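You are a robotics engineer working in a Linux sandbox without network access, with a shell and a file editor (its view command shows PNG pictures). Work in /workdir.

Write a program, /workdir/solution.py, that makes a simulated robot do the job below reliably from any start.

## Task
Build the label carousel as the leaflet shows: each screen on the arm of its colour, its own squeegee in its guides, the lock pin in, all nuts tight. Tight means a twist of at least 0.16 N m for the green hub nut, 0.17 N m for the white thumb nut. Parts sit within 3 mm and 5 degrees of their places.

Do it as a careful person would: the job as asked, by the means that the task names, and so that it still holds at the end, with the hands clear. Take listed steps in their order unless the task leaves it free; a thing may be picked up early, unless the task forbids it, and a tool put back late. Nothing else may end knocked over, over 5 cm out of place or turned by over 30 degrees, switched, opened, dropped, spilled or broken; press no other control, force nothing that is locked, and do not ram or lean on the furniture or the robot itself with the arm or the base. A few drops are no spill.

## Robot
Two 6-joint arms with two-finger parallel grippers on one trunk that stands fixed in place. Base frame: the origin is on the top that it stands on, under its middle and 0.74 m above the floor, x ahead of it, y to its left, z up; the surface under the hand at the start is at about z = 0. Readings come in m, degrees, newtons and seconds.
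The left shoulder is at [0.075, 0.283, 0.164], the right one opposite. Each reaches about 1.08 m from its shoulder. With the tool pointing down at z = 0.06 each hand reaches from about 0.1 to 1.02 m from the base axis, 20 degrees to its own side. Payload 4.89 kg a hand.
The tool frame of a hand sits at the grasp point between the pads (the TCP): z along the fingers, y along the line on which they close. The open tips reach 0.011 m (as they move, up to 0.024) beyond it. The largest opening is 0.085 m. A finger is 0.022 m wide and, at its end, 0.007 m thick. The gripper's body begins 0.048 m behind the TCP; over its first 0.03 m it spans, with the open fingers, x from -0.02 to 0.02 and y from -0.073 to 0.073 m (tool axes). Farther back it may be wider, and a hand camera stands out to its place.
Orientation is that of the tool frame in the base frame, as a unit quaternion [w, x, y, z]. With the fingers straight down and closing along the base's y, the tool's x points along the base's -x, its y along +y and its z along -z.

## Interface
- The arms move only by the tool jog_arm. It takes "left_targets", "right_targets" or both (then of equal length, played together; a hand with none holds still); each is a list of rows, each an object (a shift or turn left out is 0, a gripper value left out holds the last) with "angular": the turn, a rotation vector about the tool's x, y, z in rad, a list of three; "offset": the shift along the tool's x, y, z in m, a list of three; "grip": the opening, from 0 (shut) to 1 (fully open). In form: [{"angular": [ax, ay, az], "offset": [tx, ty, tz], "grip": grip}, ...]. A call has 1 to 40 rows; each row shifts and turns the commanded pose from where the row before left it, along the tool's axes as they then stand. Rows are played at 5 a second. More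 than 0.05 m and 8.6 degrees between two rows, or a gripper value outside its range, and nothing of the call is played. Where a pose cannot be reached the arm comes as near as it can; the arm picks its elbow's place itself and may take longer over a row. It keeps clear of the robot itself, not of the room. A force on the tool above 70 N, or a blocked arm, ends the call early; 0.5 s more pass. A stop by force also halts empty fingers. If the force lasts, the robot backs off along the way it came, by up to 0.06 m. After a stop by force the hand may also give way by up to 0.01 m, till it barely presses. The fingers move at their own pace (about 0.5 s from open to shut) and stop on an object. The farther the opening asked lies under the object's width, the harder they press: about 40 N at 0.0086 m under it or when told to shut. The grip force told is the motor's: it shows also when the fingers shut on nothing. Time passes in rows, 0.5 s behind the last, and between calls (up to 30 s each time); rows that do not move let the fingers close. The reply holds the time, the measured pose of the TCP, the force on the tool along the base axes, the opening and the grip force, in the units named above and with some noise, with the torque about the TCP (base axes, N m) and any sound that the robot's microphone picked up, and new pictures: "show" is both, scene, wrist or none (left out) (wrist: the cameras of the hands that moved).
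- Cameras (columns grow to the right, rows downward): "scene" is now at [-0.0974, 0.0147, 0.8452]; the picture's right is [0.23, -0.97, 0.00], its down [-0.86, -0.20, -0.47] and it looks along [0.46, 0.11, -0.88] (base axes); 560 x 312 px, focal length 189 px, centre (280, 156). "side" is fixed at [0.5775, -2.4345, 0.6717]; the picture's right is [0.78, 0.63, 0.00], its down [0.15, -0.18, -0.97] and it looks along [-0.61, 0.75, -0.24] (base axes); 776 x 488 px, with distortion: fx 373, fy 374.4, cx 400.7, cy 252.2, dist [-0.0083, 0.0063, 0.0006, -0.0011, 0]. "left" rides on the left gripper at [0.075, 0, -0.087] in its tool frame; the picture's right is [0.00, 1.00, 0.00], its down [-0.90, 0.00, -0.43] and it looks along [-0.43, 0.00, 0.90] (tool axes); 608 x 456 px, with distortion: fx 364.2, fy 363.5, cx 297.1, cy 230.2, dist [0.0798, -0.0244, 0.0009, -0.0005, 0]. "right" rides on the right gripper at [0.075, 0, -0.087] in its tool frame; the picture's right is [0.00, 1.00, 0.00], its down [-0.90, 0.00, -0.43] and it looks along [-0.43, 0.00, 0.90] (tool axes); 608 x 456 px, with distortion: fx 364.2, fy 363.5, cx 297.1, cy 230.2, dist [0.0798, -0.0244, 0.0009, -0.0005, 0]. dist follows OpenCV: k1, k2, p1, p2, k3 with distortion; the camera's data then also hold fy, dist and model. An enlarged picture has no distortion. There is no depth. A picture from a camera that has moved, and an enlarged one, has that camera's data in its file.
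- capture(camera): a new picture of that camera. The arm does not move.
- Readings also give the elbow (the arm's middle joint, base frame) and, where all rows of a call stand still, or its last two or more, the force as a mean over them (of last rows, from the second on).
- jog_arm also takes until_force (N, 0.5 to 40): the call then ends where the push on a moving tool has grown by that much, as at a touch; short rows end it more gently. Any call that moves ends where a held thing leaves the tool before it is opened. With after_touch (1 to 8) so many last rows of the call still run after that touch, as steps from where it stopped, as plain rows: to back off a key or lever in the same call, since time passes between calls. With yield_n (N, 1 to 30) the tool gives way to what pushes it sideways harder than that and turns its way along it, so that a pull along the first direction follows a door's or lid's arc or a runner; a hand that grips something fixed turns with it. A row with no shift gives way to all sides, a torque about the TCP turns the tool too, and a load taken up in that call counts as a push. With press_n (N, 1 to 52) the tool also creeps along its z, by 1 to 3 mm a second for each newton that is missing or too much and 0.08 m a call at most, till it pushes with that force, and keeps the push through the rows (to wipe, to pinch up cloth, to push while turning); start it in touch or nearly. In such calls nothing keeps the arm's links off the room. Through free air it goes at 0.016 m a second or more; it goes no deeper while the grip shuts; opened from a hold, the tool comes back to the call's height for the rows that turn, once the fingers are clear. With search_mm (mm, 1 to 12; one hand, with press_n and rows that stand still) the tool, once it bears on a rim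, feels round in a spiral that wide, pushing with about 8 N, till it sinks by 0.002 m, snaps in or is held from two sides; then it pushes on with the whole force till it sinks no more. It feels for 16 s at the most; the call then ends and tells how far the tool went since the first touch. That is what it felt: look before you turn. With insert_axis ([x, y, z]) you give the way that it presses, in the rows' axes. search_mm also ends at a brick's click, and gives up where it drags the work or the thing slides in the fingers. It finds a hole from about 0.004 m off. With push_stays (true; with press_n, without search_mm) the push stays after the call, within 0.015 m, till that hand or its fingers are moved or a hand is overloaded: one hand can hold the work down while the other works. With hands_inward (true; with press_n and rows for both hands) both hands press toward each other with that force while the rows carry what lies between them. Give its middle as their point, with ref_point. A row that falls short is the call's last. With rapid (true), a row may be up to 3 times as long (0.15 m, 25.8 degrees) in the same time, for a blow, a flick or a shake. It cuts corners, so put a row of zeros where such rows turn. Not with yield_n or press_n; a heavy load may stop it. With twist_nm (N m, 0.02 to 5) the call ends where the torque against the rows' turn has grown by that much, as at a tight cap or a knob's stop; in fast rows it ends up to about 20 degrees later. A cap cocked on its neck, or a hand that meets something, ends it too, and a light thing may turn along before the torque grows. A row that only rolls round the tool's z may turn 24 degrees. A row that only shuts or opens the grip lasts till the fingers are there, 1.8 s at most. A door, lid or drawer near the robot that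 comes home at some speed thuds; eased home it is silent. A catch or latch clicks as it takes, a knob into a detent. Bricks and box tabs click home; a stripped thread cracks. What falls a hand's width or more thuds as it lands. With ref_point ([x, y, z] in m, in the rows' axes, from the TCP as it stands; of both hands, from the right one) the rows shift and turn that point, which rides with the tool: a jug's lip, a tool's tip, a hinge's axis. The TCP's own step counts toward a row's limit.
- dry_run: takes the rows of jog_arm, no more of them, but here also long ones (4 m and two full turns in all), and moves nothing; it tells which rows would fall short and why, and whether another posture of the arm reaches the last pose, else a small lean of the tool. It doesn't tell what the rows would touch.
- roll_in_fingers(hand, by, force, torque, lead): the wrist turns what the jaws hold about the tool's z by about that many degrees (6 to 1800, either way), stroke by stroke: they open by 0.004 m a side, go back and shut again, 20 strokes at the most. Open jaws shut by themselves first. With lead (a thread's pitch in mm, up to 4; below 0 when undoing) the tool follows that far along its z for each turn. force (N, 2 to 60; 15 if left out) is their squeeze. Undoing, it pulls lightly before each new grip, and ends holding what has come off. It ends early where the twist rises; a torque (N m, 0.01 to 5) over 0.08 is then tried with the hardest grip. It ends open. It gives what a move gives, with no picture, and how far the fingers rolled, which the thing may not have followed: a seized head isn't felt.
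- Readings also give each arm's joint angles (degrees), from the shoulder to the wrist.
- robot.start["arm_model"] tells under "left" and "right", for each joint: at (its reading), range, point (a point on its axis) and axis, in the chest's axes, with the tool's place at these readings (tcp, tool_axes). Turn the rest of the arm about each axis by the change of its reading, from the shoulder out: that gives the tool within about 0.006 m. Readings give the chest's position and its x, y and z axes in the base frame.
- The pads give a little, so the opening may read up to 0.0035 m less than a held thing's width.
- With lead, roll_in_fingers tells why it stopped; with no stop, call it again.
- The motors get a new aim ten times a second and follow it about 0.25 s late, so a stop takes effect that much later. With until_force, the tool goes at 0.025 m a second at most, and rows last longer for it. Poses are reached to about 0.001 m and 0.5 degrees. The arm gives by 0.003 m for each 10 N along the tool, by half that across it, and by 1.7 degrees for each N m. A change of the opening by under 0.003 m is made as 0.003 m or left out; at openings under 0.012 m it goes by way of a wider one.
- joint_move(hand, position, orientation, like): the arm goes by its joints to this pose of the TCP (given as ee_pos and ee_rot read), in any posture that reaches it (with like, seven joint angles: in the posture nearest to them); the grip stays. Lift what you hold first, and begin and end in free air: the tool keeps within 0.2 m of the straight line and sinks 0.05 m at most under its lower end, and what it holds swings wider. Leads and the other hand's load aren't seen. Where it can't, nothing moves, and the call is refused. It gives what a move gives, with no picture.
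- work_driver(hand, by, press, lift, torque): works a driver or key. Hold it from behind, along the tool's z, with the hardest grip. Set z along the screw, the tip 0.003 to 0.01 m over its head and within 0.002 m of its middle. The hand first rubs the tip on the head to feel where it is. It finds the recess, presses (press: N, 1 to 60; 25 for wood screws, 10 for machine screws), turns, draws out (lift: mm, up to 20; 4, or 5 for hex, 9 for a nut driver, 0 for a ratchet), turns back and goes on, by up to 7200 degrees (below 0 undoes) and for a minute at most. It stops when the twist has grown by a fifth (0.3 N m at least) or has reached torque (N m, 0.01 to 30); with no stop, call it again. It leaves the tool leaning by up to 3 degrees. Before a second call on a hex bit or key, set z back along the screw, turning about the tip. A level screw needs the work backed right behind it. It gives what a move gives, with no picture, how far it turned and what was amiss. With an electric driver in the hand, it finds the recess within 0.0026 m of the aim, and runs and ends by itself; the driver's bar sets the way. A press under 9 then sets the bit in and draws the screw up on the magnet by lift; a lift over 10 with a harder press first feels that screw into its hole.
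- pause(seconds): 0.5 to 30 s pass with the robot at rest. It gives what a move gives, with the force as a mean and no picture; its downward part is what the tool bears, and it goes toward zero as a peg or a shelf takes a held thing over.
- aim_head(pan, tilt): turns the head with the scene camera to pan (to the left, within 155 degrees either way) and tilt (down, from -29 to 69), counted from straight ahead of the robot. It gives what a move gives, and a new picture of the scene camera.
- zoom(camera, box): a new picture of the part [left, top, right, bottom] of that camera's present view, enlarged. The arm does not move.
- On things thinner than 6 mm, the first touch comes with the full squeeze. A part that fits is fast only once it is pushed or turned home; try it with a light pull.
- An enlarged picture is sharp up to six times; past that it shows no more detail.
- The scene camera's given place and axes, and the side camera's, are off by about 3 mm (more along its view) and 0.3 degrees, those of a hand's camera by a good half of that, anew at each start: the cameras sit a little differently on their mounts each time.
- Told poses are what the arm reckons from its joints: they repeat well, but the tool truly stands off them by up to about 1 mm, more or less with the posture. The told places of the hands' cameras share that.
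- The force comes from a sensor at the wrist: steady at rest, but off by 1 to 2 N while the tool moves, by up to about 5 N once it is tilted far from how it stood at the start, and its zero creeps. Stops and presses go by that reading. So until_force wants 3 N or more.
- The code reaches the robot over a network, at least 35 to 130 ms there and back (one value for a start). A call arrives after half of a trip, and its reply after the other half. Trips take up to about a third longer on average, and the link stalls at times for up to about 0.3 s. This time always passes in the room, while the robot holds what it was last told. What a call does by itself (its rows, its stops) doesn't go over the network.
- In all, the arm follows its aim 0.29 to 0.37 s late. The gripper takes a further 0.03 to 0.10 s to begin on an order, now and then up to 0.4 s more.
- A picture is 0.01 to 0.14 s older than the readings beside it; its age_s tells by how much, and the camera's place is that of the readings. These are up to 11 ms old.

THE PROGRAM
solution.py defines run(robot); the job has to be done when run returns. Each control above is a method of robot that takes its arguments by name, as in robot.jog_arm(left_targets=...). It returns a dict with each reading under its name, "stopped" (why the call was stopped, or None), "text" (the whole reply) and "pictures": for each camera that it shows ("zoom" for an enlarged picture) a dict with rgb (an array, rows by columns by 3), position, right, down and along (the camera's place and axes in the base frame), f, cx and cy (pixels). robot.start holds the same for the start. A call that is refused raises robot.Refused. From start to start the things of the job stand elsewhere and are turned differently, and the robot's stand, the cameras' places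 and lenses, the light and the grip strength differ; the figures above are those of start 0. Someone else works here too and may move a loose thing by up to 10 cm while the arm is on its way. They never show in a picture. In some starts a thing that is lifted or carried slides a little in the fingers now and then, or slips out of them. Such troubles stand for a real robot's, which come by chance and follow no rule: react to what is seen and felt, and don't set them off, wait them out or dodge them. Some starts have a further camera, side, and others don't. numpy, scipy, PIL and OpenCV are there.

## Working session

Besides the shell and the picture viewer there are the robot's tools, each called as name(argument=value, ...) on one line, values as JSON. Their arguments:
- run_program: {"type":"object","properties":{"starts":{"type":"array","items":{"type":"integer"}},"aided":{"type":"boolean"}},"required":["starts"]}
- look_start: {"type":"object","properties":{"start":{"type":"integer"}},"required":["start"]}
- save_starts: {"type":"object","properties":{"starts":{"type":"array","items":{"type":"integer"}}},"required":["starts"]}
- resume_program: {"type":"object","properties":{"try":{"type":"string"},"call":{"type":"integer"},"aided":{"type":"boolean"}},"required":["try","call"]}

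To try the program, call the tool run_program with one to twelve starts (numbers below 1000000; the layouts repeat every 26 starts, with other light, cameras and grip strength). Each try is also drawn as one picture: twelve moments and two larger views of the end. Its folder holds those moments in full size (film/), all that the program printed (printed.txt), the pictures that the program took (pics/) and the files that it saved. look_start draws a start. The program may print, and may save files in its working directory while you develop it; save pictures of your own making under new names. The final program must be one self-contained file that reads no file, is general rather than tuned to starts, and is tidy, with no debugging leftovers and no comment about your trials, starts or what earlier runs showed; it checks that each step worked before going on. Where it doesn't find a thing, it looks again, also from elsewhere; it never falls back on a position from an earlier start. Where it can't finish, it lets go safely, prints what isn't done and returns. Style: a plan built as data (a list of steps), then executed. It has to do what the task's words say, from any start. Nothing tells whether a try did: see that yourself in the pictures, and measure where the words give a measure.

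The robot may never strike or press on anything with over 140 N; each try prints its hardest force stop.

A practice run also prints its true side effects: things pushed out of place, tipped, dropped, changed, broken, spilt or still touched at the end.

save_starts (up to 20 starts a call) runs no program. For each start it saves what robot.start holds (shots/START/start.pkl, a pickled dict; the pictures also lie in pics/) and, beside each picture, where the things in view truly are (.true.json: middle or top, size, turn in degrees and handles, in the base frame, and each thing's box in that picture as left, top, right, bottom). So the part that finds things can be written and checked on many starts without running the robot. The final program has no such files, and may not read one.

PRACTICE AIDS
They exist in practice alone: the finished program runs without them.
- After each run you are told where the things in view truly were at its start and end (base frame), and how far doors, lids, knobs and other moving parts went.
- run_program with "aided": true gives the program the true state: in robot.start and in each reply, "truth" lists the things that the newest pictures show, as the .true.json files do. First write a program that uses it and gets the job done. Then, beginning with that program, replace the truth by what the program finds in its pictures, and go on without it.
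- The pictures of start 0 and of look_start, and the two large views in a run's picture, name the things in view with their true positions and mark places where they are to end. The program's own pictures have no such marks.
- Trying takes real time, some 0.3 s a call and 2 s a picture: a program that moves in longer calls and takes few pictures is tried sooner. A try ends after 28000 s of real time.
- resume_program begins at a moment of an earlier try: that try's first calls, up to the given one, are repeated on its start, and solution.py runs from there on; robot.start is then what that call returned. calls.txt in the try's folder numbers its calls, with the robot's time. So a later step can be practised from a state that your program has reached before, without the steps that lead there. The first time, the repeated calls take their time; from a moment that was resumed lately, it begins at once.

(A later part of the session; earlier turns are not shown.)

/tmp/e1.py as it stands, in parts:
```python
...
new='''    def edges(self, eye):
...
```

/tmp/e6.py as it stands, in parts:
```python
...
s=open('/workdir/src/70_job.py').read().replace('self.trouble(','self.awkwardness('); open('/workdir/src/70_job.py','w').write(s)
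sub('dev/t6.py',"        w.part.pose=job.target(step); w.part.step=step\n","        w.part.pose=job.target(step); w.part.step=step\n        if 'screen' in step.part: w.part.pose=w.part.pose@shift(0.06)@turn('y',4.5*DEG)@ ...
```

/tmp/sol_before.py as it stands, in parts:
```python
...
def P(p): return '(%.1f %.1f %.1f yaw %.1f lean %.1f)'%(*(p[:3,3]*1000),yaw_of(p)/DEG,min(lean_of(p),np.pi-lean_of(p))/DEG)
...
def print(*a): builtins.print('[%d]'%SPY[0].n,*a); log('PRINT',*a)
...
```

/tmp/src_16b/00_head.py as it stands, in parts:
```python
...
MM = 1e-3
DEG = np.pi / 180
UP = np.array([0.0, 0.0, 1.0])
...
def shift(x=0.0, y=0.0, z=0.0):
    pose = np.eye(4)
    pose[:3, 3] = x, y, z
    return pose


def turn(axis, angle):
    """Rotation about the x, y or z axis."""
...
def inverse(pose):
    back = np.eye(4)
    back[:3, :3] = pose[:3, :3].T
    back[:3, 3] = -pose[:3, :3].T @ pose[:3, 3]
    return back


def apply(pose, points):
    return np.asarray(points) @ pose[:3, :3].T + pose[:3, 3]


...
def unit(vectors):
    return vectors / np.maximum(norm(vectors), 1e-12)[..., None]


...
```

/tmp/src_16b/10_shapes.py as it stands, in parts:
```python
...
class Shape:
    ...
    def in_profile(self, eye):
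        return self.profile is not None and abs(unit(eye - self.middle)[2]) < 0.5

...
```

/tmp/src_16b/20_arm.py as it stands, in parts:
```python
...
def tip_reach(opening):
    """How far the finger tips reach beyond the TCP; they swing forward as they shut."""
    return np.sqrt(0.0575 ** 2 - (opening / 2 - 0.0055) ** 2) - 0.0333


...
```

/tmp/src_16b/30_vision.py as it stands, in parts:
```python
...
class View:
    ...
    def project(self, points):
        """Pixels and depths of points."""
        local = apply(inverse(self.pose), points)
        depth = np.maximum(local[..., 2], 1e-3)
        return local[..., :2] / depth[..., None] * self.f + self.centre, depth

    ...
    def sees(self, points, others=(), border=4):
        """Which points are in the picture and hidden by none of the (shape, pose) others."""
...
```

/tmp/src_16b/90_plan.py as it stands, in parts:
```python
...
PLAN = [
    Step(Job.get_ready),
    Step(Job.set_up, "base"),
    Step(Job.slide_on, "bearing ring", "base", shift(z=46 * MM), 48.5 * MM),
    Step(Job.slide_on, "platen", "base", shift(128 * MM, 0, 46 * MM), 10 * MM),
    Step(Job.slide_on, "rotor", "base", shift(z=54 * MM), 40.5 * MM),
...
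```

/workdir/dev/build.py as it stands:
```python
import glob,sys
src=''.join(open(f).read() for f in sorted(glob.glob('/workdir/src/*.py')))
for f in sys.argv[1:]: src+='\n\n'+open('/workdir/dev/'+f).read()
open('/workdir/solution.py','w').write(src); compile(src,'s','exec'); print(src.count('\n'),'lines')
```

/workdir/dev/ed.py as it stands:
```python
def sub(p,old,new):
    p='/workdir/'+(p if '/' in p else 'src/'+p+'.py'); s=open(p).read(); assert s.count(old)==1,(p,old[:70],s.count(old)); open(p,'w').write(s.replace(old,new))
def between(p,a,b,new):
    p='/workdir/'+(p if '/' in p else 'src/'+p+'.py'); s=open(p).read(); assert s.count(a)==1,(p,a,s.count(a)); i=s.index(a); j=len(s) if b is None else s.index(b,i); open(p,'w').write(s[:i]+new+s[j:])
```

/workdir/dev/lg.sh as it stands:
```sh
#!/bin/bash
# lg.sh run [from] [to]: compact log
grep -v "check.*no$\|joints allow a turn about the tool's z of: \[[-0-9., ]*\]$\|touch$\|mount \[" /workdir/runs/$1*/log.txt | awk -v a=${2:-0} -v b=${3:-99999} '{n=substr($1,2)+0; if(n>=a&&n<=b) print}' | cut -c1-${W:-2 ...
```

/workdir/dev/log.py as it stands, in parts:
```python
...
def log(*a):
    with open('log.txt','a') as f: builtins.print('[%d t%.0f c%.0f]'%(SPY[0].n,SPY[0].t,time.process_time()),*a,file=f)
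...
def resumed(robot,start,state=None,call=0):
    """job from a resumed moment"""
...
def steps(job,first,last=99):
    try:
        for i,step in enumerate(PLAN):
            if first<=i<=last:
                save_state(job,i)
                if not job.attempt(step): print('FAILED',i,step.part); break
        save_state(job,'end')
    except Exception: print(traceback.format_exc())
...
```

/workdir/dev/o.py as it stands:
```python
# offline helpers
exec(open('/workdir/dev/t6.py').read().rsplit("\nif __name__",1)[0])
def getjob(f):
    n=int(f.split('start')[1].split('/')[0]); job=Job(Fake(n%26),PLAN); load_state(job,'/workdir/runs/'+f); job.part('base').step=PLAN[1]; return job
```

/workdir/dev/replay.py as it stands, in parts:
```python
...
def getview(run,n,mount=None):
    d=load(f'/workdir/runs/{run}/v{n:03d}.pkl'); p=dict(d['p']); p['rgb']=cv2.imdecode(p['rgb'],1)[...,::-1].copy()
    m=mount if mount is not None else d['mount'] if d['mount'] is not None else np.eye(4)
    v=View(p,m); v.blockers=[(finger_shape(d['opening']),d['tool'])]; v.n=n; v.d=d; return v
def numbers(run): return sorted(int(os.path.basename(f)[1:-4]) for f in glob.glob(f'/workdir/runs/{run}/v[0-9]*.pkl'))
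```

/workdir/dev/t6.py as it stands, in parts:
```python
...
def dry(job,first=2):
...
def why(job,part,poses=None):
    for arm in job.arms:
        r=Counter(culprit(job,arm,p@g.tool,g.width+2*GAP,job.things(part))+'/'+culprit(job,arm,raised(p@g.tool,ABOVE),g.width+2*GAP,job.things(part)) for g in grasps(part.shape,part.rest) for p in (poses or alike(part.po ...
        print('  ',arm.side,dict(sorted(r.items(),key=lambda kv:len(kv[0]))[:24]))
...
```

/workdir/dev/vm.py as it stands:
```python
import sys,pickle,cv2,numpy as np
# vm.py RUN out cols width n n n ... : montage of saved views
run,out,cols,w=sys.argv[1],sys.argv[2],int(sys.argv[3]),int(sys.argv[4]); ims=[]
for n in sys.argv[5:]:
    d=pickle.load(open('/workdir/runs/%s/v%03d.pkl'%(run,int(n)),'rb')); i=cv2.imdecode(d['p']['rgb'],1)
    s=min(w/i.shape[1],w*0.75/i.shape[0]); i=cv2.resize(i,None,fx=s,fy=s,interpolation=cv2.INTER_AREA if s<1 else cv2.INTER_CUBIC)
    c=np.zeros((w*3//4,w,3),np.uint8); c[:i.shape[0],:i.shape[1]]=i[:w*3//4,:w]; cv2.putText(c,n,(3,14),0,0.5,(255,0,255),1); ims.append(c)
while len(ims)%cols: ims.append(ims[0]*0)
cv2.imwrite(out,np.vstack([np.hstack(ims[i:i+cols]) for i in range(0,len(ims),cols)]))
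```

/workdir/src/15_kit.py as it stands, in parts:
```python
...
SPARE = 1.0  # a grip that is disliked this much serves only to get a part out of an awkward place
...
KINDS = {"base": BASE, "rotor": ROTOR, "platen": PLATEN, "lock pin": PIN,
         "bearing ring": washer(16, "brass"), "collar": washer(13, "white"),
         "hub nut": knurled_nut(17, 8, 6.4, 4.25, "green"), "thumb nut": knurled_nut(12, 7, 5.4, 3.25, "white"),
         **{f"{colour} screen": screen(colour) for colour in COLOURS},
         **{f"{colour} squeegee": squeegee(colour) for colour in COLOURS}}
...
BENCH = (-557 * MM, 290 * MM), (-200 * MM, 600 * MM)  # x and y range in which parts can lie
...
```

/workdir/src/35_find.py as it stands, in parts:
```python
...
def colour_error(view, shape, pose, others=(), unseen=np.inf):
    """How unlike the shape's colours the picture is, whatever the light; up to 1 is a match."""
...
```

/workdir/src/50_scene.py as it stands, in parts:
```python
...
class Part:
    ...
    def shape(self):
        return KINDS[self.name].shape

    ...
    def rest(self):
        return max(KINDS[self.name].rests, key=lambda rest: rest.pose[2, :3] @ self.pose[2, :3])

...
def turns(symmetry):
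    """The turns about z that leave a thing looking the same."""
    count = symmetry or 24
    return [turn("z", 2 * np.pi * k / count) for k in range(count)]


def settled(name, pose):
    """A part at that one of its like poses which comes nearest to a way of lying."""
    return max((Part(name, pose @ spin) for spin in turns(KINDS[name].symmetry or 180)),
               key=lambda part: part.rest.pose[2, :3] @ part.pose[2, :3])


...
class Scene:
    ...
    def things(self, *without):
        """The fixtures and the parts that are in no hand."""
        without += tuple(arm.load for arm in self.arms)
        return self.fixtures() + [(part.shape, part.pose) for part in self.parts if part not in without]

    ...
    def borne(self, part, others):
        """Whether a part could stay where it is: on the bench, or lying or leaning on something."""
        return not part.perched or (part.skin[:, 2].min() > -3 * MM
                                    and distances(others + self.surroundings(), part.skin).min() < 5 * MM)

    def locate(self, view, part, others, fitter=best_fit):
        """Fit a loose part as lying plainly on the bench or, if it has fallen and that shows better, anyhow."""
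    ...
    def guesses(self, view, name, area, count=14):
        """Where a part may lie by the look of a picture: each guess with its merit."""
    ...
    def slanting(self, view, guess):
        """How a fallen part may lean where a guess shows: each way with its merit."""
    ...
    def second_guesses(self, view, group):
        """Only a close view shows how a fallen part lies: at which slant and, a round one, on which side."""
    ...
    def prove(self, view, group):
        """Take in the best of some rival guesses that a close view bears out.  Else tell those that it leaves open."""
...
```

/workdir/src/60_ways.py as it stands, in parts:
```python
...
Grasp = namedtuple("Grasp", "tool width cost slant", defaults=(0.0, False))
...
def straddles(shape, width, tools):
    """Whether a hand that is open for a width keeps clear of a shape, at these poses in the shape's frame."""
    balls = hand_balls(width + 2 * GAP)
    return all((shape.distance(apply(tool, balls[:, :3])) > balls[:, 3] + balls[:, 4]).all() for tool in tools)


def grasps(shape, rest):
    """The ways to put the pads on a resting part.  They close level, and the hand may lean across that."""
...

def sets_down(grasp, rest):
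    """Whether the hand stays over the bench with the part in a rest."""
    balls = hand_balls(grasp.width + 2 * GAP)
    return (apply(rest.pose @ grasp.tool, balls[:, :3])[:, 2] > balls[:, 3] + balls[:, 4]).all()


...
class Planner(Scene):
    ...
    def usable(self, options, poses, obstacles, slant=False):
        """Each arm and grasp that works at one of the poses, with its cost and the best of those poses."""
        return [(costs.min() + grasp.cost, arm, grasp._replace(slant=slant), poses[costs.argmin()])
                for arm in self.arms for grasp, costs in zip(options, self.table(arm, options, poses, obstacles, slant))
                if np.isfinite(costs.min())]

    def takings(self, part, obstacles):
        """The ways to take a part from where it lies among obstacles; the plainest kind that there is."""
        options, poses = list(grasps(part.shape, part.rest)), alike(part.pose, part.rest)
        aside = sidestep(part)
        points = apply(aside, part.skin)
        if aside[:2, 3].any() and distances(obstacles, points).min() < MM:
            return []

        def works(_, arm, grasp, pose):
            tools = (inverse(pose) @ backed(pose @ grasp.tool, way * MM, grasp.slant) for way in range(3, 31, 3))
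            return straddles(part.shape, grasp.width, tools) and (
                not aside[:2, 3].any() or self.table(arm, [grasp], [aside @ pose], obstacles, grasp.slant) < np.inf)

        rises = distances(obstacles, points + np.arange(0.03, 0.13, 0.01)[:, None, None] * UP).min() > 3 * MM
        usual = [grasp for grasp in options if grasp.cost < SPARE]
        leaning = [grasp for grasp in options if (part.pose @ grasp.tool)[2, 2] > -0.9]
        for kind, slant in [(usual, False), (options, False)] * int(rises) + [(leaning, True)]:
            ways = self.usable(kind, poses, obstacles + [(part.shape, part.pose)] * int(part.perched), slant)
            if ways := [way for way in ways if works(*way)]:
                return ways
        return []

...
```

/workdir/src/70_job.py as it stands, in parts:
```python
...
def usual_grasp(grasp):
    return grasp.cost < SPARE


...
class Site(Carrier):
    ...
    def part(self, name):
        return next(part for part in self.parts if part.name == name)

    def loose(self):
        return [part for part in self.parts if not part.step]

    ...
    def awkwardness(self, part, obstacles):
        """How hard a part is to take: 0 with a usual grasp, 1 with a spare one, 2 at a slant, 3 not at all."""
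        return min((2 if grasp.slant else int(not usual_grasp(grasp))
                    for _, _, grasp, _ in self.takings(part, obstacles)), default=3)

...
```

```bash
cd /workdir && export OMP_NUM_THREADS=1; cat > /tmp/p9.py <<'EOF'
exec(open("/workdir/dev/o.py").read())
R,st,name='053_start215','7','hub nut'; mid=np.array((.3805,.3738,.0803))
job=getjob(R+'/state_%s.pkl'%st); s=[p for p in job.loose() if p.name==name][0]; job.parts.remove(s); job.fallen.add(name)
k=0
for n in numbers(R):
    if 266<n<700:
        v=getview(R,n)
        if v.f>1200 and v.sees(mid[None],border=110)[0]:
            gs=job.second_guesses(v,[Part(name,shift(*mid+[.004,-.003,-.012]))]); o=job.things(); out=[]
            for g in gs:
                f=job.locate(v,g,o,fit); out.append('%s%s %.2f/%.2f c%.1f b%d p%d'%((g.middle*1e3).round(),g.pose[:3,2].round(1),f.score,f.share,colour_error(v,g.shape,f.pose,o),job.borne(g,o),g.shape.in_profile(apply(inverse(f.pose),v.eye))))
            b=list(job.parts); h=job.prove(v,gs); new=[p for p in job.parts if p not in b]
            print(n,out[-2:],'FOUND' if new else 'hunch %d'%len(h),flush=True); k+=1
            if new and k<4: print('   takings',len(job.takings(new[0],job.things(new[0])))); why(job,new[0])
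            job.parts=b
            if k>13: break
EOF
timeout 400 python /tmp/p9.py | cut -c1-420
```

```text
268 ['[380. 374.  79.][-0.6 -0.5 -0.6] 0.94/0.89 c0.5 b1 p0', '[381. 374.  80.][-0.6 -0.5 -0.6] 0.94/0.89 c0.5 b1 p0'] FOUND
   takings 0
   right {'rot-5/ok': 4, 'rot-6/ok': 4, 'rot-7/ok': 2, 'rot-4/ok': 2, 'noIK/noIK': 4, 'range/noIK': 2, 'locpin-6/ok': 2, 'range/range': 4, 'locpin-9/ok': 4, 'locpin-5/ok': 2, 'locpin-10/ok': 2, 'locpin-5/range': 2, 'col-2+rot-6/ok': 2, 'col-1+rot-5/ok': 2, 'ROBO-3+rot-7/ok': 2, 'ROBO-0+rot-6/ok': 2, 'col-1+locpin-5/ok': 2, 'col-4+locpin-4/ok': 2, 'col-0+locpin-4/ok': 2, 'rot-3+locpin-9/ok': 2, 'rot-1+locpin-9/ok': 2,
   left {'range/ok': 6, 'rot-6/ok': 2, 'rot-7/ok': 1, 'rot-5/ok': 1, 'rot-4/ok': 1, 'noIK/noIK': 12, 'locpin-4/ok': 2, 'locpin-5/ok': 3, 'locpin-6/ok': 2, 'range/range': 26, 'locpin-9/ok': 4, 'range/arms-32': 2, 'range/arms-34': 2, 'arms-6/arms-6': 1, 'arms-5/arms-5': 1, 'arms-4/arms-4': 1, 'col-1+rot-5/ok': 1, 'col-1+locpin-5/ok': 2, 'rot-1+locpin-8/ok': 2, 'rot-3+locpin-0/ok': 1, 'rot-4+locpin-3/ok': 1, 'ROBO-32+ar
272 ['[380. 374.  79.][-0.6 -0.5 -0.6] 0.94/0.94 c0.5 b1 p0', '[380. 374.  80.][-0.6 -0.5 -0.6] 0.94/0.94 c0.5 b1 p0'] FOUND
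   takings 0
   right {'rot-5/ok': 4, 'rot-6/ok': 8, 'rot-4/ok': 2, 'rot-3/ok': 2, 'noIK/noIK': 4, 'range/noIK': 2, 'locpin-7/ok': 2, 'range/range': 4, 'locpin-9/ok': 2, 'locpin-10/ok': 4, 'locpin-4/range': 2, 'col-2+rot-6/ok': 2, 'col-1+rot-5/ok': 2, 'ROBO-3+rot-6/ok': 2, 'col-1+locpin-5/ok': 2, 'col-4+locpin-4/ok': 2, 'col-0+locpin-4/ok': 2, 'rot-1+locpin-9/ok': 2, 'rot-4+locpin-3/ok': 2, 'rot-1+locpin-4/ok': 2, 'rot-0+locpin-5
   left {'range/ok': 6, 'rot-6/ok': 3, 'rot-5/ok': 1, 'rot-3/ok': 1, 'rot-4/ok': 1, 'noIK/noIK': 12, 'locpin-4/ok': 4, 'locpin-7/ok': 2, 'range/range': 24, 'locpin-9/ok': 2, 'locpin-10/ok': 4, 'range/arms-31': 2, 'range/arms-34': 2, 'arms-6/arms-6': 1, 'arms-5/arms-5': 2, 'col-1+rot-5/ok': 1, 'col-1+locpin-5/ok': 2, 'rot-0+locpin-9/ok': 2, 'rot-4+locpin-3/ok': 1, 'rot-0+locpin-5/ok': 1, 'ROBO-31+arms-16/ok': 2, 'ROBO
293 ['[370. 377.  83.][ 0.  1. -0.] 0.53/0.44 c0.8 b1 p1', '[375. 374.  88.][-0.6 -0.5 -0.6] 0.68/0.56 c0.2 b0 p1'] hunch 2
298 ['[378. 372.  79.][-0.9 -0.5  0. ] 0.50/0.46 c0.1 b1 p1', '[383. 366.  65.][-0.1  0.  -1. ] 0.56/0.49 cinf b1 p0'] hunch 1
344 ['[380. 374.  80.][-0.6 -0.5 -0.6] 0.93/0.93 c0.7 b1 p0', '[380. 374.  80.][-0.6 -0.5 -0.6] 0.93/0.93 c0.7 b1 p0'] FOUND
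346 ['[380. 374.  79.][-0.6 -0.5 -0.6] 0.93/0.93 c0.8 b1 p0', '[380. 374.  79.][-0.6 -0.5 -0.6] 0.93/0.93 c0.6 b1 p0'] FOUND
347 ['[380. 374.  80.][-0.6 -0.5 -0.6] 0.93/0.93 c0.9 b1 p0', '[380. 374.  80.][-0.6 -0.5 -0.6] 0.93/0.93 c0.9 b1 p0'] FOUND
349 ['[380. 374.  79.][-0.6 -0.5 -0.6] 0.93/0.93 c0.9 b1 p0', '[380. 374.  79.][-0.6 -0.5 -0.6] 0.93/0.93 c0.7 b1 p0'] FOUND
375 ['[383. 373.  82.][-0.6 -0.5 -0.6] 0.93/0.87 c0.6 b1 p0', '[384. 374.  84.][-0.6 -0.5 -0.6] 0.93/0.87 c0.6 b1 p0'] FOUND
376 ['[383. 374.  84.][-0.6 -0.5 -0.6] 0.94/0.88 c0.6 b1 p0', '[383. 373.  82.][-0.6 -0.5 -0.6] 0.94/0.88 c0.6 b1 p0'] FOUND
406 ['[382. 373.  79.][-0.6 -0.5 -0.6] 0.93/0.93 c1.1 b1 p0', '[381. 373.  79.][-0.6 -0.5 -0.6] 0.93/0.93 c1.1 b1 p0'] FOUND
407 ['[381. 373.  79.][-0.6 -0.5 -0.6] 0.93/0.93 c1.0 b1 p0', '[381. 373.  80.][-0.6 -0.5 -0.6] 0.93/0.93 c1.1 b1 p0'] FOUND
414 ['[382. 374.  81.][-0.6 -0.5 -0.6] 0.93/0.92 c0.6 b1 p0', '[382. 375.  82.][-0.6 -0.5 -0.6] 0.93/0.92 c0.6 b1 p0'] FOUND
415 ['[382. 375.  83.][-0.6 -0.5 -0.6] 0.93/0.92 c0.5 b1 p0', '[382. 374.  81.][-0.6 -0.5 -0.6] 0.93/0.92 c0.6 b1 p0'] FOUND
```

```bash
cd /workdir && bash dev/lg.sh 053_start215 690 760 | grep -v dry_run | cut -c1-190 | head -20; grep -n "def hand_balls" -B12 -A32 src/20_arm.py
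```

```text
[720 t2475 c1716]   check hub nut (372.5 368.6 77.6 yaw 23.8 lean 84.7) score 0.50 n 94 col 0.77 OK
[723 t2475 c1740]   check hub nut (386.2 377.9 85.5 yaw 29.4 lean 56.6) score 0.92 n 190 col 0.57 OK
[723 t2475 c1741] WAY hub nut left cost 1.78 pick (384.7 376.5 120.6 yaw -150.0 lean 0.0) place (367.2 406.8 120.6 yaw -150.0 lean 0.0)
[733 t2529 c1743] PRINT screw on hub nut (rotor): the hub nut is not where it was
[743 t2546 c1752]   check hub nut (380.2 395.8 79.0 yaw 62.5 lean 88.9) score 0.70 n 139 col 0.29 OK
[743 t2546 c1756]   check hub nut (380.9 395.6 83.6 yaw 72.3 lean 89.7) score 0.71 n 141 col 0.31 OK
[743 t2546 c1757]   check hub nut (371.9 378.3 83.4 yaw 63.2 lean 89.5) score 0.63 n 109 col 0.34 OK
[744 t2546 c1761]   check hub nut (380.3 395.8 79.6 yaw 62.3 lean 88.8) score 0.71 n 141 col 0.31 OK
[747 t2546 c1776]   check hub nut (380.5 395.8 80.2 yaw 144.0 lean 89.0) score 0.68 n 134 col 0.35 OK
[747 t2546 c1777]   check hub nut (371.9 378.4 83.8 yaw 62.6 lean 89.4) score 0.61 n 104 col 0.37 OK
[754 t2610 c1804]   check hub nut (380.4 396.3 78.4 yaw 62.2 lean 88.1) score 0.93 n 183 col 1.19 OK
[754 t2610 c1805] PRINT screw on hub nut (rotor): the hub nut cannot be reached
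23-def tip_reach(opening):
24-    """How far the finger tips reach beyond the TCP; they swing forward as they shut."""
25-    return np.sqrt(0.0575 ** 2 - (opening / 2 - 0.0055) ** 2) - 0.0333
26-
27-
28-def finger_shape(opening):
29-    """The fingers as they block the hand camera's view, in the tool's frame."""
30-    w, tip = opening / 2 / MM, tip_reach(opening) / MM
31-    return Shape([box(-x, x, side * (w + y0), side * (w + y1), tip - z0, tip - z1) for side in (-1, 1)
32-                  for x, y0, y1, z0, z1 in ((12.2, -1.2, 8.5, 39, -1.2), (9, 7, 15, 45, 5), (16, -1, 35, 60, 38))])
33-
34-
35:def hand_balls(opening):
36-    """Rows of centre, radius and wanted clearance that cover the hand, in the tool's frame."""
37-    opening = min(opening, FULL_OPENING)
38-    w, tip = opening / 2 / MM, tip_reach(opening) / MM
39-    half = [(x, w + 3.5, tip - z, 3.7, 0.6) for x in (-7.5, -2.5, 2.5, 7.5) for z in (4, 9, 15, 21, 27, 33)]
40-    half += [(x, w + y, tip, 0, 0.6) for x in (-11, 0, 11) for y in (0, 7)]
41-    half += [(x, w + 10, tip - z, 3.8, 1) for x in (-4, 4) for z in range(10, 41, 6)]
42-    half += [(x, w + y, tip - 49, 9, 3) for x in (-6, 6) for y in (7, 16, 25)]
43-    half += [(x, w + 25 + t * (36 - w), tip - 49 - t * (tip + 30), 13, 4) for x in (-7, 7) for t in (0.3, 0.65, 1)]
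44-    half += [(0, 20, -68, 22, 4), (0, 30, -88, 22, 4), (-43, 8, -91, 17, 4), (-43, 8, -110, 17, 4)]
45-    rows = half + [(x, -y, z, r, c) for x, y, z, r, c in half]
46-    rows += [(0, 0, -118, 42, 4), (0, 0, -145, 40, 4), (52, 0, -115, 10, 4), (82, 0, -99, 24, 4)]
47-    return np.array(rows) * MM
48-
49-
50-def load_balls(shape, pose):
51-    """The same for a thing that is held at the given pose in the tool's frame."""
52-    points = apply(pose, shape.skin(np.clip(shape.radius / 4, 6 * MM, 16 * MM)))
53-    return np.c_[points, np.tile([0, -0.5 * MM], (len(points), 1))]
54-
55-
56-def segment_distances(points, ends):
57-    """Distances (poses, segments, points) from points (poses, points, 3) to segments (poses, segments, 2, 3)."""
58-    start, way = ends[:, :, 0], ends[:, :, 1] - ends[:, :, 0]
59-    columns, length = points.transpose(0, 2, 1), norm(way)[..., None]
60-    along = (way @ columns - (way * start).sum(-1)[..., None]) / length
61-    squared = norm(points)[:, None] ** 2 - 2 * start @ columns + norm(start)[..., None] ** 2
62-    return np.sqrt(np.abs(squared - along ** 2 + (along - np.clip(along, 0, length)) ** 2))
63-
64-
65-class Chain:
66-    """Kinematics of one arm, elbow up and wrist outward.  The right arm mirrors the left."""
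67-
```

```bash
cd /workdir && cat > /tmp/e13.py <<'EOF'
exec(open('/workdir/dev/ed.py').read())
sub('60_ways','''def sets_down(''','''@cache
def pinches(shape):
    """Last resorts for a round part: the very tips across its widest rim or that rim's faces, from any side."""
    body = shape.bodies[shape.halves[:, 0].argmax()]
    radius, _, half = body.half
    holds = [(turn("y", angle * DEG), 2 * radius, 5 * MM) for angle in range(0, 360, 20)]
    holds += [(turn("x", angle * DEG), 2 * half, 7 * MM - radius) for angle in (-90, 90)]
    options = (Grasp(shift(*body.centre) @ hold @ shift(side * MM, 0, depth - tip_reach(width)), width, 2 * SPARE)
               for hold, width, depth in holds for side in (0, -7, 7))
    return [grasp._replace(tool=spin @ grasp.tool)
            for grasp in options if straddles(shape, grasp.width, [grasp.tool]) for spin in turns(0)]


def sets_down(''')
sub('60_ways','''        for kind, slant in [(usual, False), (options, False)] * int(rises) + [(leaning, True)]:
            ways = self.usable(kind, poses, obstacles + [(part.shape, part.pose)] * int(part.perched), slant)
''','''        kinds = [(usual, poses, False), (options, poses, False)] * int(rises) + [(leaning, poses, True)]
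        if part.name in self.fallen and not KINDS[part.name].symmetry:
            steep = [grasp for grasp in pinches(part.shape) if part.pose[2] @ grasp.tool[:, 2] < -0.65]
            kinds.append((steep, [part.pose], not rises))
        for kind, places, slant in kinds:
            ways = self.usable(kind, places, obstacles + [(part.shape, part.pose)] * int(part.perched), slant)
''')
sub('70_job','''        """How hard a part is to take: 0 with a usual grasp, 1 with a spare one, 2 at a slant, 3 not at all."""
        return min((2 if grasp.slant else int(not usual_grasp(grasp))
''','''        """How hard a part is to take: 0 with a usual grasp, 1 with a spare one, 2 only just, 3 not at all."""
        return min((2 if grasp.slant else int(grasp.cost / SPARE)
''')
EOF
python /tmp/e13.py; python dev/lint.py; cat > /tmp/p10.py <<'EOF'
exec(open("/workdir/dev/o.py").read())
def put(job,name,mid,axis):
    s=[p for p in job.loose() if p.name==name][0]; job.fallen.add(name)
    p=shift(*mid); p[:3,:3]=Rotation.align_vectors([axis],[UP])[0].as_matrix(); s.pose=settled(name,p@shift(*-s.shape.middle)).pose; return s
for R,st,name,mid,axis in [('053_start215',7,'hub nut',(.3805,.3738,.0803),(-.63,-.53,-.57)),('053_start215',7,'hub nut',(.377,.3897,.0784),(-.466,-.885,0.03)),
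      ('053_start209',5,'collar',(.139,-.001,.013),(.94,.33,0)),('053_start225',2,'bearing ring',(.324,.580,.016),(-.9,.44,0)),('053_start209',5,'collar',(.339,-.04,.013),(.2,.9,0)),('053_start225',2,'bearing ring',(.324,.20,.016),(-.9,.44,0))]:
    job=getjob(R+'/state_%d.pkl'%st); s=put(job,name,np.array(mid),unit(np.array(axis))); t=time.time()
    w=job.takings(s,job.things(s)); print(R,name,len(w),sorted('%.2f w%.0f%s'%(c,g.width*1e3,'/'*g.slant) for c,a,g,p in w)[:5],'%.1fs'%(time.time()-t))
    print('  sets_down',[(round(g.width*1e3),int(sets_down(g,s.rest)),int(sets_down(g,s.rest.then))) for g in grasps(s.shape,s.rest) if sets_down(g,s.rest.then)])
    print('  ',dry(job,st)[:7])
EOF
timeout 500 python /tmp/p10.py
```

```text
undefined set()
unknown attrs {('self', 'name')}
unused {'run', '_'}
long []
053_start215 hub nut 10 ['2.15 w33', '2.16 w33', '2.50 w33', '2.53 w33', '2.53 w33'] 0.2s
  sets_down [(34, 1, 1), (34, 1, 1), (34, 0, 1), (34, 1, 1), (34, 1, 1)]
   ['h0.52 l31', '<hubnut r3.3>', '<hubnut r2.6>', 'redS:l2.7', '<tn r0.0>', '<tn r2.9>', 'sll']
053_start215 hub nut 50 ['2.05 w9', '2.05 w9', '2.06 w9', '2.11 w9', '2.11 w9'] 0.2s
  sets_down [(34, 1, 1), (34, 1, 1), (34, 0, 1), (34, 1, 1), (34, 1, 1)]
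   ['h0.52 l31', '<hubnut l2.6>', '<hubnut r2.8>', 'redS:l2.7', '<tn r0.0>', '<tn r2.9>', 'sll']
053_start209 collar 37 ['1.20 w26', '1.28 w26', '1.37 w26', '1.37 w26', '1.39 w26'] 0.1s
  sets_down [(26, 1, 1), (26, 1, 1), (26, 1, 1)]
   ['h0.51 l40', '<col l2.7>', '<locpin r2.1>', 'locpin:r1.6', '<blaS r0.2>', '<tn l0.0>', '<redS r1.8>']
053_start225 bearing ring 3 ['1.12 w8', '1.19 w8', '1.25 w8'] 0.1s
  sets_down [(32, 1, 1), (32, 1, 1), (32, 1, 1)]
   ['h1.27 l11', '<bearin l1.9>', '<bearin r2.8>', '<pla r3.1 side10>', 'pla:l1.3', '<locpin l2.9>', 'locpin:r1.8']
053_start209 collar 83 ['1.01 w8', '1.01 w8', '1.01 w8', '1.02 w8', '1.02 w8'] 0.1s
  sets_down [(26, 1, 1), (26, 1, 1), (26, 1, 1)]
   ['h0.51 l40', '<col l2.7>', '<locpin r2.1>', 'locpin:r1.6', '<blaS r0.2>', '<tn l0.0>', '<redS r1.8>']
053_start225 bearing ring 84 ['1.00 w8', '1.00 w8', '1.00 w8', '1.06 w32', '1.09 w32'] 0.1s
  sets_down [(32, 1, 1), (32, 1, 1), (32, 1, 1)]
   ['h1.27 l11', '<bearin r1.6>', '<bearin r2.8>', '<pla r3.1 side10>', 'pla:l1.3', '<locpin l2.9>', 'locpin:r1.8']
```

```bash
cd /workdir && cat > dev/x.py <<'EOF'
CASES=[(222,209,5,146,'collar',(.134,-.005),6),(144,225,2,88,'bearing ring',(.352,.409),2),(476,215,7,265,'hub nut',(.408,.373),7),(530,232,9,291,'red screen',(.28,.275),10)]
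def run(robot):
    _,start,st,call,name,at,last=min(CASES,key=lambda c:abs(c[0]-robot.start['t']))
    robot,job=resumed(robot,start,'053_start%d/state_%d.pkl'%(start,st),call); robot.cap=(call+330,3400)
    job.part('base').step=PLAN[1]
    job.parts.remove([p for p in job.loose() if p.name==name][0]); job.fallen.add(name); job.last_seen=np.array([*at,0])
    steps(job,st,last); log('END')
EOF
python dev/build.py log.py x.py && python -c "import solution;print('ok')"
```

```text
2802 lines
ok
```

resume_program(try="053_start209", call=146)

```text
start 209: the program ran to its end; ended at 423 s after 130 calls; force stops 0; side effects: none; picture: runs/054_start209/film.png
truly, at the start (base frame, m): carousel base middle [0.265, 0.21, 0.047], turned -91.0 degrees; white platen middle [0.344, 0.093, 0.006], turned -93.0 degrees; four-armed rotor middle [0.421, 0.426, 0.017], turned -5.0 degrees; yellow screen middle [0.475, 0.067, 0.014], turned 0.0 degrees; small yellow squeegee middle [0.467, -0.069, 0.033], turned -90.0 degrees; red screen middle [0.233, 0.404, 0.014], turned 117.0 degrees; small red squeegee middle [0.399, -0.069, 0.033], turned -90.0 degrees; blue screen middle [0.455, 0.25, 0.014], turned -177.0 degrees; small blue squeegee middle [0.501, -0.069, 0.033], turned -90.0 degrees; black screen middle [0.24, 0.066, 0.014], turned -3.0 degrees; small black squeegee middle [0.433, -0.069, 0.033], turned -90.0 degrees; green hub nut middle [0.508, -0.15, 0.008], turned 109.0 degrees; carousel leaflet middle [0.64, 0.225, 0.133], turned -91.0 degrees; exposure tube middle [0.365, -0.14, 0.02], turned -90.0 degrees; exposure tube middle [0.365, -0.178, 0.02], turned -90.0 degrees; light switch rocker middle [0.2, 0.535, 0.453], turned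 to 7.0 degrees (shut -7.0, open 7.0)
truly, at the end (base frame, m): carousel base middle [0.265, 0.21, 0.047], turned -91.0 degrees; white platen middle [0.199, 0.211, 0.052], turned -92.0 degrees; four-armed rotor middle [0.326, 0.208, 0.071], turned -91.0 degrees; white collar middle [0.326, 0.208, 0.078], turned 127.0 degrees; yellow screen middle [0.475, 0.067, 0.014], turned 0.0 degrees; red screen middle [0.233, 0.404, 0.014], turned 117.0 degrees; small red squeegee middle [0.399, -0.069, 0.033], turned -90.0 degrees; blue screen middle [0.455, 0.25, 0.014], turned -177.0 degrees; black screen middle [0.24, 0.066, 0.014], turned -3.0 degrees; orange lock pin middle [0.3, 0.183, 0.06], turned -131.0 degrees; white thumb nut middle [0.401, 0.003, 0.008], turned 151.0 degrees; carousel leaflet middle [0.64, 0.225, 0.133], turned -91.0 degrees; exposure tube middle [0.365, -0.14, 0.02], turned -90.0 degrees; exposure tube middle [0.365, -0.178, 0.02], turned -90.0 degrees; exposure tube middle [0.365, -0.216, 0.02], turned -90.0 degrees
truly, parts that move: light switch rocker turns from -7 (shut) to 7 (open) degrees: 7 at the start, 7 to 7 on the way, 7 at the end
```

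resume_program(try="053_start225", call=88)

```text
start 225: the program ran to its end; ended at 352 s after 107 calls; force stops 0; side effects: none; picture: runs/055_start225/film.png
truly, at the start (base frame, m): carousel base middle [0.289, 0.41, 0.047], turned -90.0 degrees; white platen middle [0.095, 0.302, 0.006], turned -63.0 degrees; brass bearing ring middle [0.08, 0.191, 0.004], turned -101.0 degrees; four-armed rotor middle [0.346, 0.64, 0.017], turned -87.0 degrees; white collar middle [0.531, 0.061, 0.004], turned -38.0 degrees; yellow screen middle [0.48, 0.308, 0.014], turned -2.0 degrees; small yellow squeegee middle [0.467, 0.131, 0.033], turned -90.0 degrees; red screen middle [0.083, 0.582, 0.014], turned -48.0 degrees; small red squeegee middle [0.399, 0.131, 0.033], turned -90.0 degrees; blue screen middle [0.478, 0.484, 0.014], turned -180.0 degrees; small blue squeegee middle [0.501, 0.131, 0.033], turned -90.0 degrees; black screen middle [0.235, 0.249, 0.014], turned 11.0 degrees; small black squeegee middle [0.433, 0.131, 0.033], turned -90.0 degrees; orange lock pin middle [0.401, 0.52, 0.007], turned 71.0 degrees; green hub nut middle [0.201, 0.011, 0.008], turned -56.0 degrees; white thumb nut middle [0.143, 0.115, 0.008], turned 51.0 degrees
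truly, at the end (base frame, m): carousel base middle [0.289, 0.41, 0.047], turned -90.0 degrees; white platen middle [0.095, 0.302, 0.006], turned -63.0 degrees; brass bearing ring middle [0.35, 0.41, 0.05], turned -173.0 degrees; four-armed rotor middle [0.346, 0.64, 0.017], turned -87.0 degrees; yellow screen middle [0.48, 0.308, 0.014], turned -2.0 degrees; small yellow squeegee middle [0.467, 0.131, 0.033], turned -90.0 degrees; red screen middle [0.083, 0.582, 0.014], turned -48.0 degrees; small red squeegee middle [0.399, 0.131, 0.033], turned -90.0 degrees; blue screen middle [0.478, 0.484, 0.014], turned -180.0 degrees; small blue squeegee middle [0.501, 0.131, 0.033], turned -90.0 degrees; black screen middle [0.235, 0.249, 0.014], turned 11.0 degrees; small black squeegee middle [0.433, 0.131, 0.033], turned -90.0 degrees; orange lock pin middle [0.401, 0.52, 0.007], turned 71.0 degrees; green hub nut middle [0.201, 0.011, 0.008], turned -56.0 degrees; white thumb nut middle [0.143, 0.115, 0.008], turned 51.0 degrees; white thumb nut middle [0.25, 0.139, 0.008], turned -93.0 degrees
[162] slide on bearing ring (base): the right arm did not get where it was sent (stopped in row 10 (right hand): the held thing left the tool; the commanded pose is now the measured one)
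[162] slide on bearing ring (base): the bearing ring is not in the fingers
```

resume_program(try="053_start215", call=265)

```text
start 215: the program crashed; ended at 1062 s after 331 calls; force stops 0; side effects: ca knob is still touched; picture: runs/056_start215/film.png
truly, at the start (base frame, m): carousel base middle [0.347, 0.37, 0.047], turned -87.0 degrees; white platen middle [0.416, 0.267, 0.006], turned -86.0 degrees; brass bearing ring middle [0.396, 0.179, 0.004], turned -114.0 degrees; four-armed rotor middle [0.367, 0.588, 0.017], turned -88.0 degrees; yellow screen middle [0.506, 0.174, 0.014], turned 88.0 degrees; small yellow squeegee middle [0.517, 0.081, 0.033], turned -90.0 degrees; red screen middle [0.176, 0.546, 0.014], turned -123.0 degrees; small red squeegee middle [0.449, 0.081, 0.033], turned -90.0 degrees; blue screen middle [0.526, 0.525, 0.014], turned -175.0 degrees; small blue squeegee middle [0.551, 0.081, 0.033], turned -90.0 degrees; black screen middle [0.297, 0.15, 0.014], turned -11.0 degrees; small black squeegee middle [0.483, 0.081, 0.033], turned -90.0 degrees; orange lock pin middle [0.501, 0.402, 0.007], turned -17.0 degrees; green hub nut middle [0.189, 0.176, 0.008], turned 177.0 degrees; exposure tube middle [0.415, 0.01, 0.02], turned -90.0 degrees; exposure tube middle [0.415, -0.028, 0.02], turned -90.0 degrees
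truly, at the end (base frame, m): carousel base middle [0.347, 0.37, 0.047], turned -87.0 degrees; white platen middle [0.28, 0.367, 0.052], turned -87.0 degrees; brass bearing ring middle [0.408, 0.373, 0.05], turned -85.0 degrees; four-armed rotor middle [0.408, 0.373, 0.071], turned -87.0 degrees; white collar middle [0.408, 0.373, 0.078], turned -143.0 degrees; yellow screen middle [0.506, 0.174, 0.014], turned 88.0 degrees; small yellow squeegee middle [0.517, 0.081, 0.033], turned -90.0 degrees; red screen middle [0.176, 0.546, 0.014], turned -123.0 degrees; small red squeegee middle [0.449, 0.081, 0.033], turned -90.0 degrees; blue screen middle [0.526, 0.525, 0.014], turned -175.0 degrees; small blue squeegee middle [0.551, 0.081, 0.033], turned -90.0 degrees; black screen middle [0.297, 0.15, 0.014], turned -11.0 degrees; small black squeegee middle [0.483, 0.081, 0.033], turned -90.0 degrees; orange lock pin middle [0.384, 0.346, 0.061], turned -92.0 degrees; green hub nut middle [0.408, 0.373, 0.097], turned -170.0 degrees; carousel leaflet middle [0.692, 0.36, 0.133], turned -90.0 degrees
[277] screw on hub nut (rotor): the hub nut is not free to be taken
dev cap
```

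resume_program(try="053_start232", call=291)

```text
start 232: the program crashed; ended at 1509 s after 331 calls; force stops 0; side effects: none; picture: runs/057_start232/film.png
truly, at the start (base frame, m): carousel base middle [0.339, 0.31, 0.047], turned -90.0 degrees; white platen middle [0.116, 0.285, 0.006], turned -48.0 degrees; brass bearing ring middle [0.38, 0.205, 0.004], turned 143.0 degrees; four-armed rotor middle [0.4, 0.548, 0.017], turned -90.0 degrees; yellow screen middle [0.525, 0.172, 0.014], turned -4.0 degrees; small yellow squeegee middle [0.517, 0.031, 0.033], turned -90.0 degrees; red screen middle [0.238, 0.482, 0.014], turned -180.0 degrees; small red squeegee middle [0.449, 0.031, 0.033], turned -90.0 degrees; blue screen middle [0.525, 0.453, 0.014], turned 180.0 degrees; small blue squeegee middle [0.551, 0.031, 0.033], turned -90.0 degrees; black screen middle [0.275, 0.167, 0.014], turned 0.0 degrees; small black squeegee middle [0.483, 0.031, 0.033], turned -90.0 degrees; orange lock pin middle [0.44, 0.128, 0.007], turned 103.0 degrees; green hub nut middle [0.57, -0.088, 0.008], turned 30.0 degrees; white thumb nut middle [0.381, 0.082, 0.008], turned -77.0 degrees; carousel leaflet middle [0.696, 0.317, 0.133], turned -91.0 degrees
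truly, at the end (base frame, m): carousel base middle [0.339, 0.31, 0.047], turned -90.0 degrees; white platen middle [0.272, 0.311, 0.054], turned -90.0 degrees; four-armed rotor middle [0.4, 0.309, 0.071], turned -90.0 degrees; white collar middle [0.4, 0.309, 0.078], turned 50.0 degrees; yellow screen middle [0.525, 0.172, 0.014], turned -4.0 degrees; small yellow squeegee middle [0.517, 0.031, 0.033], turned -90.0 degrees; red screen middle [0.276, 0.326, 0.072], turned -125.0 degrees; small red squeegee middle [0.449, 0.031, 0.033], turned -90.0 degrees; blue screen middle [0.525, 0.453, 0.014], turned 180.0 degrees; small blue squeegee middle [0.551, 0.031, 0.033], turned -90.0 degrees; black screen middle [0.275, 0.167, 0.014], turned 0.0 degrees; small black squeegee middle [0.483, 0.031, 0.033], turned -90.0 degrees; orange lock pin middle [0.374, 0.284, 0.061], turned -110.0 degrees; green hub nut middle [0.4, 0.309, 0.09], turned 114.0 degrees; light switch rocker middle [0.25, 0.635, 0.453], turned to 7.0 degrees (shut -7.0, open 7.0); exposure box leaflet middle [0.692, -0.35, 0.133], turned -90.0 degrees
truly, parts that move: light switch rocker turns from -7 (shut) to 7 (open) degrees: 7 at the start, 7 to 7 on the way, 7 at the end
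[396] slide on yellow screen (rotor): the red screen cannot be reached
[489] slide on yellow screen (rotor): the red screen cannot be reached
[600] slide on yellow screen (rotor): the red screen cannot be reached
dev cap
```

```bash
cd /workdir && bash dev/lg.sh 056_start215 265 600 | grep -v dry_run | grep -v "check.*score 0.[4-7]" | cut -c1-190 | head -40; bash dev/lg.sh 057_start232 290 400 | grep -v dry_run | cut -c1-190 | head -20; grep "check red screen" runs/057_start232/log.txt | head -12 | cut -c1-140
```

```text
[265 t0 c0] STATE 7
[268 t482 c2] WAY hub nut right cost 0.02 pick (408.5 374.1 101.1 yaw -117.0 lean 0.4) place (408.3 373.5 110.0 yaw -117.0 lean 0.0)
[277 t498 c3] PRINT screw on hub nut (rotor): the hub nut is not free to be taken
[291 t521 c23]   check hub nut (382.8 381.2 85.9 yaw 45.6 lean 46.2) score 0.92 n 192 col 0.39 OK
[531 t960 c65] WAY hub nut left cost 3.69 pick (371.6 376.0 97.6 yaw -145.3 lean 12.5) place (177.4 161.7 33.4 yaw 132.9 lean 51.6)
[545 t985 c68]   held score 0.61 n 116 change in tool [ 0.97  0.4  -0.45 -0.09 -1.79 -0.26] opening 33.5
[552 t994 c70] WAY hub nut right cost 2.93 pick (156.3 173.5 32.0 yaw 147.0 lean 30.0) place (182.2 168.8 23.7 yaw -150.0 lean 60.0)
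[558 t1010 c70]   check hub nut (174.0 159.2 17.0 yaw 137.1 lean 90.0) score 0.95 n 164 col 0.05 OK
[568 t1027 c70]   held score 0.95 n 149 change in tool [ 0.15  0.53  0.4  -0.04 -0.41 -0.01] opening 31.3
[575 t1036 c70]   check hub nut (169.1 160.9 0.0 yaw -150.0 lean 0.0) score 0.93 n 160 col 0.67 OK
[575 t1036 c70] WAY hub nut right cost 0.01 pick (169.1 160.9 27.5 yaw -120.0 lean 0.0) place (408.3 373.5 110.0 yaw -117.0 lean 0.0)
[579 t1041 c70]   check hub nut (169.0 161.0 -0.0 yaw 60.0 lean 0.0) score 0.93 n 159 col 0.73 OK
[589 t1055 c70]   held score 0.93 n 149 change in tool [-0.06  0.21 -0.3   0.02  0.49  0.02] opening 33.5
[589 t1055 c70]   host rotor score 0.90 n 253 (407.2 373.7 54.2 yaw -176.5 lean 1.1) change [ 1.08 -0.25  0.14 -0.5   0.94  0.5 ] 1 views
[593 t1060 c71]   lower off [-0.03  0.15  9.09] F [-0.4 -0.3 -0.3] M [-0.01 -0.07 -0.03] open 33.5
[596 t1062 c71]   lower off [-0.13  0.35  7.69] F [0.2 0.1 1.1] M [-0.03 -0.04 -0.01] open 33.5
[291 t0 c0] STATE 9
[396 t822 c130]   check red screen (361.8 269.0 82.1 yaw 145.9 lean 10.6) score 0.82 n 195 col 0.47 OK
[396 t822 c130]   check red screen (361.8 269.0 82.1 yaw 145.9 lean 10.6) score 0.82 n 195 col 0.47 OK
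[396 t822 c132] PRINT slide on yellow screen (rotor): the red screen cannot be reached
[297 t536 c8]   check red screen (460.4 10.8 48.9 yaw 89.5 lean 4.6) score 0.41 n 242 col 1.76 no
[301 t547 c13]   check red screen (359.1 278.3 100.3 yaw 144.1 lean 9.0) score 0.44 n 205 col 0.72 no
[305 t560 c19]   check red screen (467.4 54.7 76.4 yaw -90.2 lean 6.0) score 0.38 n 178 col 1.07 no
[312 t581 c30]   check red screen (367.4 264.3 72.2 yaw 145.2 lean 5.4) score 0.46 n 198 col 0.88 no
[316 t592 c36]   check red screen (452.0 77.3 62.2 yaw -90.6 lean 8.7) score 0.40 n 163 col 1.09 no
[316 t592 c36]   check red screen (442.9 74.3 54.9 yaw -88.1 lean 5.3) score 0.38 n 199 col 1.31 no
[329 t630 c51]   check red screen (450.1 -102.9 65.9 yaw 92.1 lean 5.8) score 0.33 n 131 col 1.75 no
[329 t630 c51]   check red screen (443.2 -106.1 62.4 yaw 89.8 lean 2.6) score 0.33 n 163 col 1.73 no
[336 t651 c61]   check red screen (365.4 270.6 78.9 yaw 143.4 lean 1.1) score 0.46 n 270 col 0.43 no
[336 t651 c61]   check red screen (364.6 269.7 92.9 yaw 143.1 lean 0.4) score 0.49 n 242 col 0.83 no
[337 t651 c62]   check red screen (521.9 70.1 40.1 yaw -177.8 lean 2.3) score 0.36 n 140 col 0.84 no
[351 t693 c78]   check red screen (390.4 297.7 18.6 yaw 145.3 lean 6.2) score 0.47 n 118 col 0.59 no
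```

```bash
cd /workdir && export OMP_NUM_THREADS=1; cat > /tmp/p11.py <<'EOF'
exec(open("/workdir/dev/o.py").read())
R,name='057_start232','red screen'
job=getjob('053_start232/state_9.pkl'); s=job.part(name); job.parts.remove(s); job.fallen.add(name)
ns=[n for n in numbers(R) if n<340]; vs=[getview(R,n) for n in ns]; f0=min(v.f for v in vs); print([(v.n,int(v.f)) for v in vs])
for v,c in zip(vs,vs[1:]):
    if v.f>f0*1.05: continue
    gs=sorted(job.guesses(v,name,apply(job.room,[[*k,0] for k in zip(*BENCH)])[:,:2]),key=lambda e:-e[0])
    print(v.n,v.project(np.array([.276,.326,.072]))[0].round(),['%.2f%s%d'%(m,P(g.pose),g.pose[2,2]*1.9) for m,g in gs[:4]])
    if gs and c.f>f0*1.05:
        g=gs[0][1]
        print('   ',[('%.2f'%m,P(p.pose)) for m,p in job.slanting(c,g)][:3])
EOF
timeout 300 python /tmp/p11.py | cut -c1-330; python dev/vm.py 057_start232 /tmp/m.png 4 400 $(ls runs/057_start232/v*.pkl | sed 's/.*\/v//; s/.pkl//' | sort -n | head -8)
```

```text
[(295, 371), (296, 803), (297, 1306), (300, 371), (301, 820), (304, 371), (305, 820), (308, 371), (311, 371), (312, 947), (315, 371), (316, 767), (319, 371), (325, 371), (328, 371), (329, 1042), (332, 371), (335, 371), (336, 1044), (337, 939)]
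295 [443. 234.] ['0.40(390.1 295.2 13.0 yaw 151.1 lean 5.5)-1', '0.38(363.2 266.4 65.1 yaw 144.4 lean 4.0)1', '0.37(389.2 289.2 12.7 yaw 147.4 lean 4.0)1', '0.29(358.1 259.4 69.8 yaw 145.0 lean 2.3)-1']
    [('1.30', '(362.4 265.1 68.9 yaw 145.6 lean 10.5)'), ('1.30', '(362.4 265.1 68.9 yaw 145.6 lean 10.5)')]
300 [284. 360.] ['0.73(361.0 265.0 65.8 yaw 145.2 lean 10.2)1', '0.32(359.6 279.9 100.6 yaw 144.4 lean 5.5)-1', '0.02(214.1 352.2 86.9 yaw -33.8 lean 5.8)-1']
    [('1.40', '(361.6 265.3 68.7 yaw 145.6 lean 10.3)'), ('1.40', '(361.6 265.2 68.6 yaw 145.6 lean 10.3)'), ('1.40', '(361.6 265.3 68.6 yaw 145.6 lean 10.3)')]
304 [531. 447.] ['0.21(468.2 54.2 76.5 yaw -90.0 lean 3.7)-1']
    []
308 [580. 349.] ['0.23(269.4 464.5 13.0 yaw -90.0 lean 5.5)-1']
311 [397. 341.] ['0.58(359.5 268.3 59.4 yaw 145.1 lean 3.6)1', '0.32(369.5 263.6 73.5 yaw 145.4 lean 5.8)-1', '0.27(319.9 282.7 0.0 yaw 142.0 lean 0.0)1', '0.17(329.6 279.4 13.0 yaw 142.7 lean 5.5)-1']
    [('1.33', '(362.6 265.6 69.0 yaw 145.7 lean 10.8)'), ('1.05', '(327.2 294.2 94.5 yaw 165.8 lean 53.6)'), ('1.33', '(362.6 265.5 69.0 yaw 145.7 lean 10.8)')]
315 [215. 530.] ['0.21(451.5 77.9 69.4 yaw -90.5 lean 5.9)-1', '0.18(442.3 74.1 56.3 yaw -87.8 lean 2.6)1']
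    []
319 [221. 342.] ['0.36(350.8 312.6 1.8 yaw 148.9 lean 5.1)1']
325 [ -8. 121.] ['0.48(320.8 245.4 -0.0 yaw 142.0 lean 0.0)1', '0.19(371.1 271.8 68.8 yaw 138.9 lean 2.2)1']
328 [605. 514.] ['0.01(453.8 -102.9 52.7 yaw 92.4 lean 2.4)1']
    []
332 [117. 223.] []
335 [283. 262.] ['0.46(366.2 271.6 80.4 yaw 143.7 lean 1.6)1', '0.45(343.2 248.2 0.0 yaw 142.3 lean 0.0)1', '0.44(363.6 269.2 89.0 yaw 142.9 lean 0.5)-1', '0.20(522.0 74.8 44.3 yaw -178.8 lean 1.9)1']
    [('1.39', '(361.0 263.9 68.7 yaw 145.5 lean 10.5)'), ('1.39', '(361.0 263.9 68.7 yaw 145.5 lean 10.5)'), ('1.39', '(361.0 263.9 68.6 yaw 145.5 lean 10.5)')]
```

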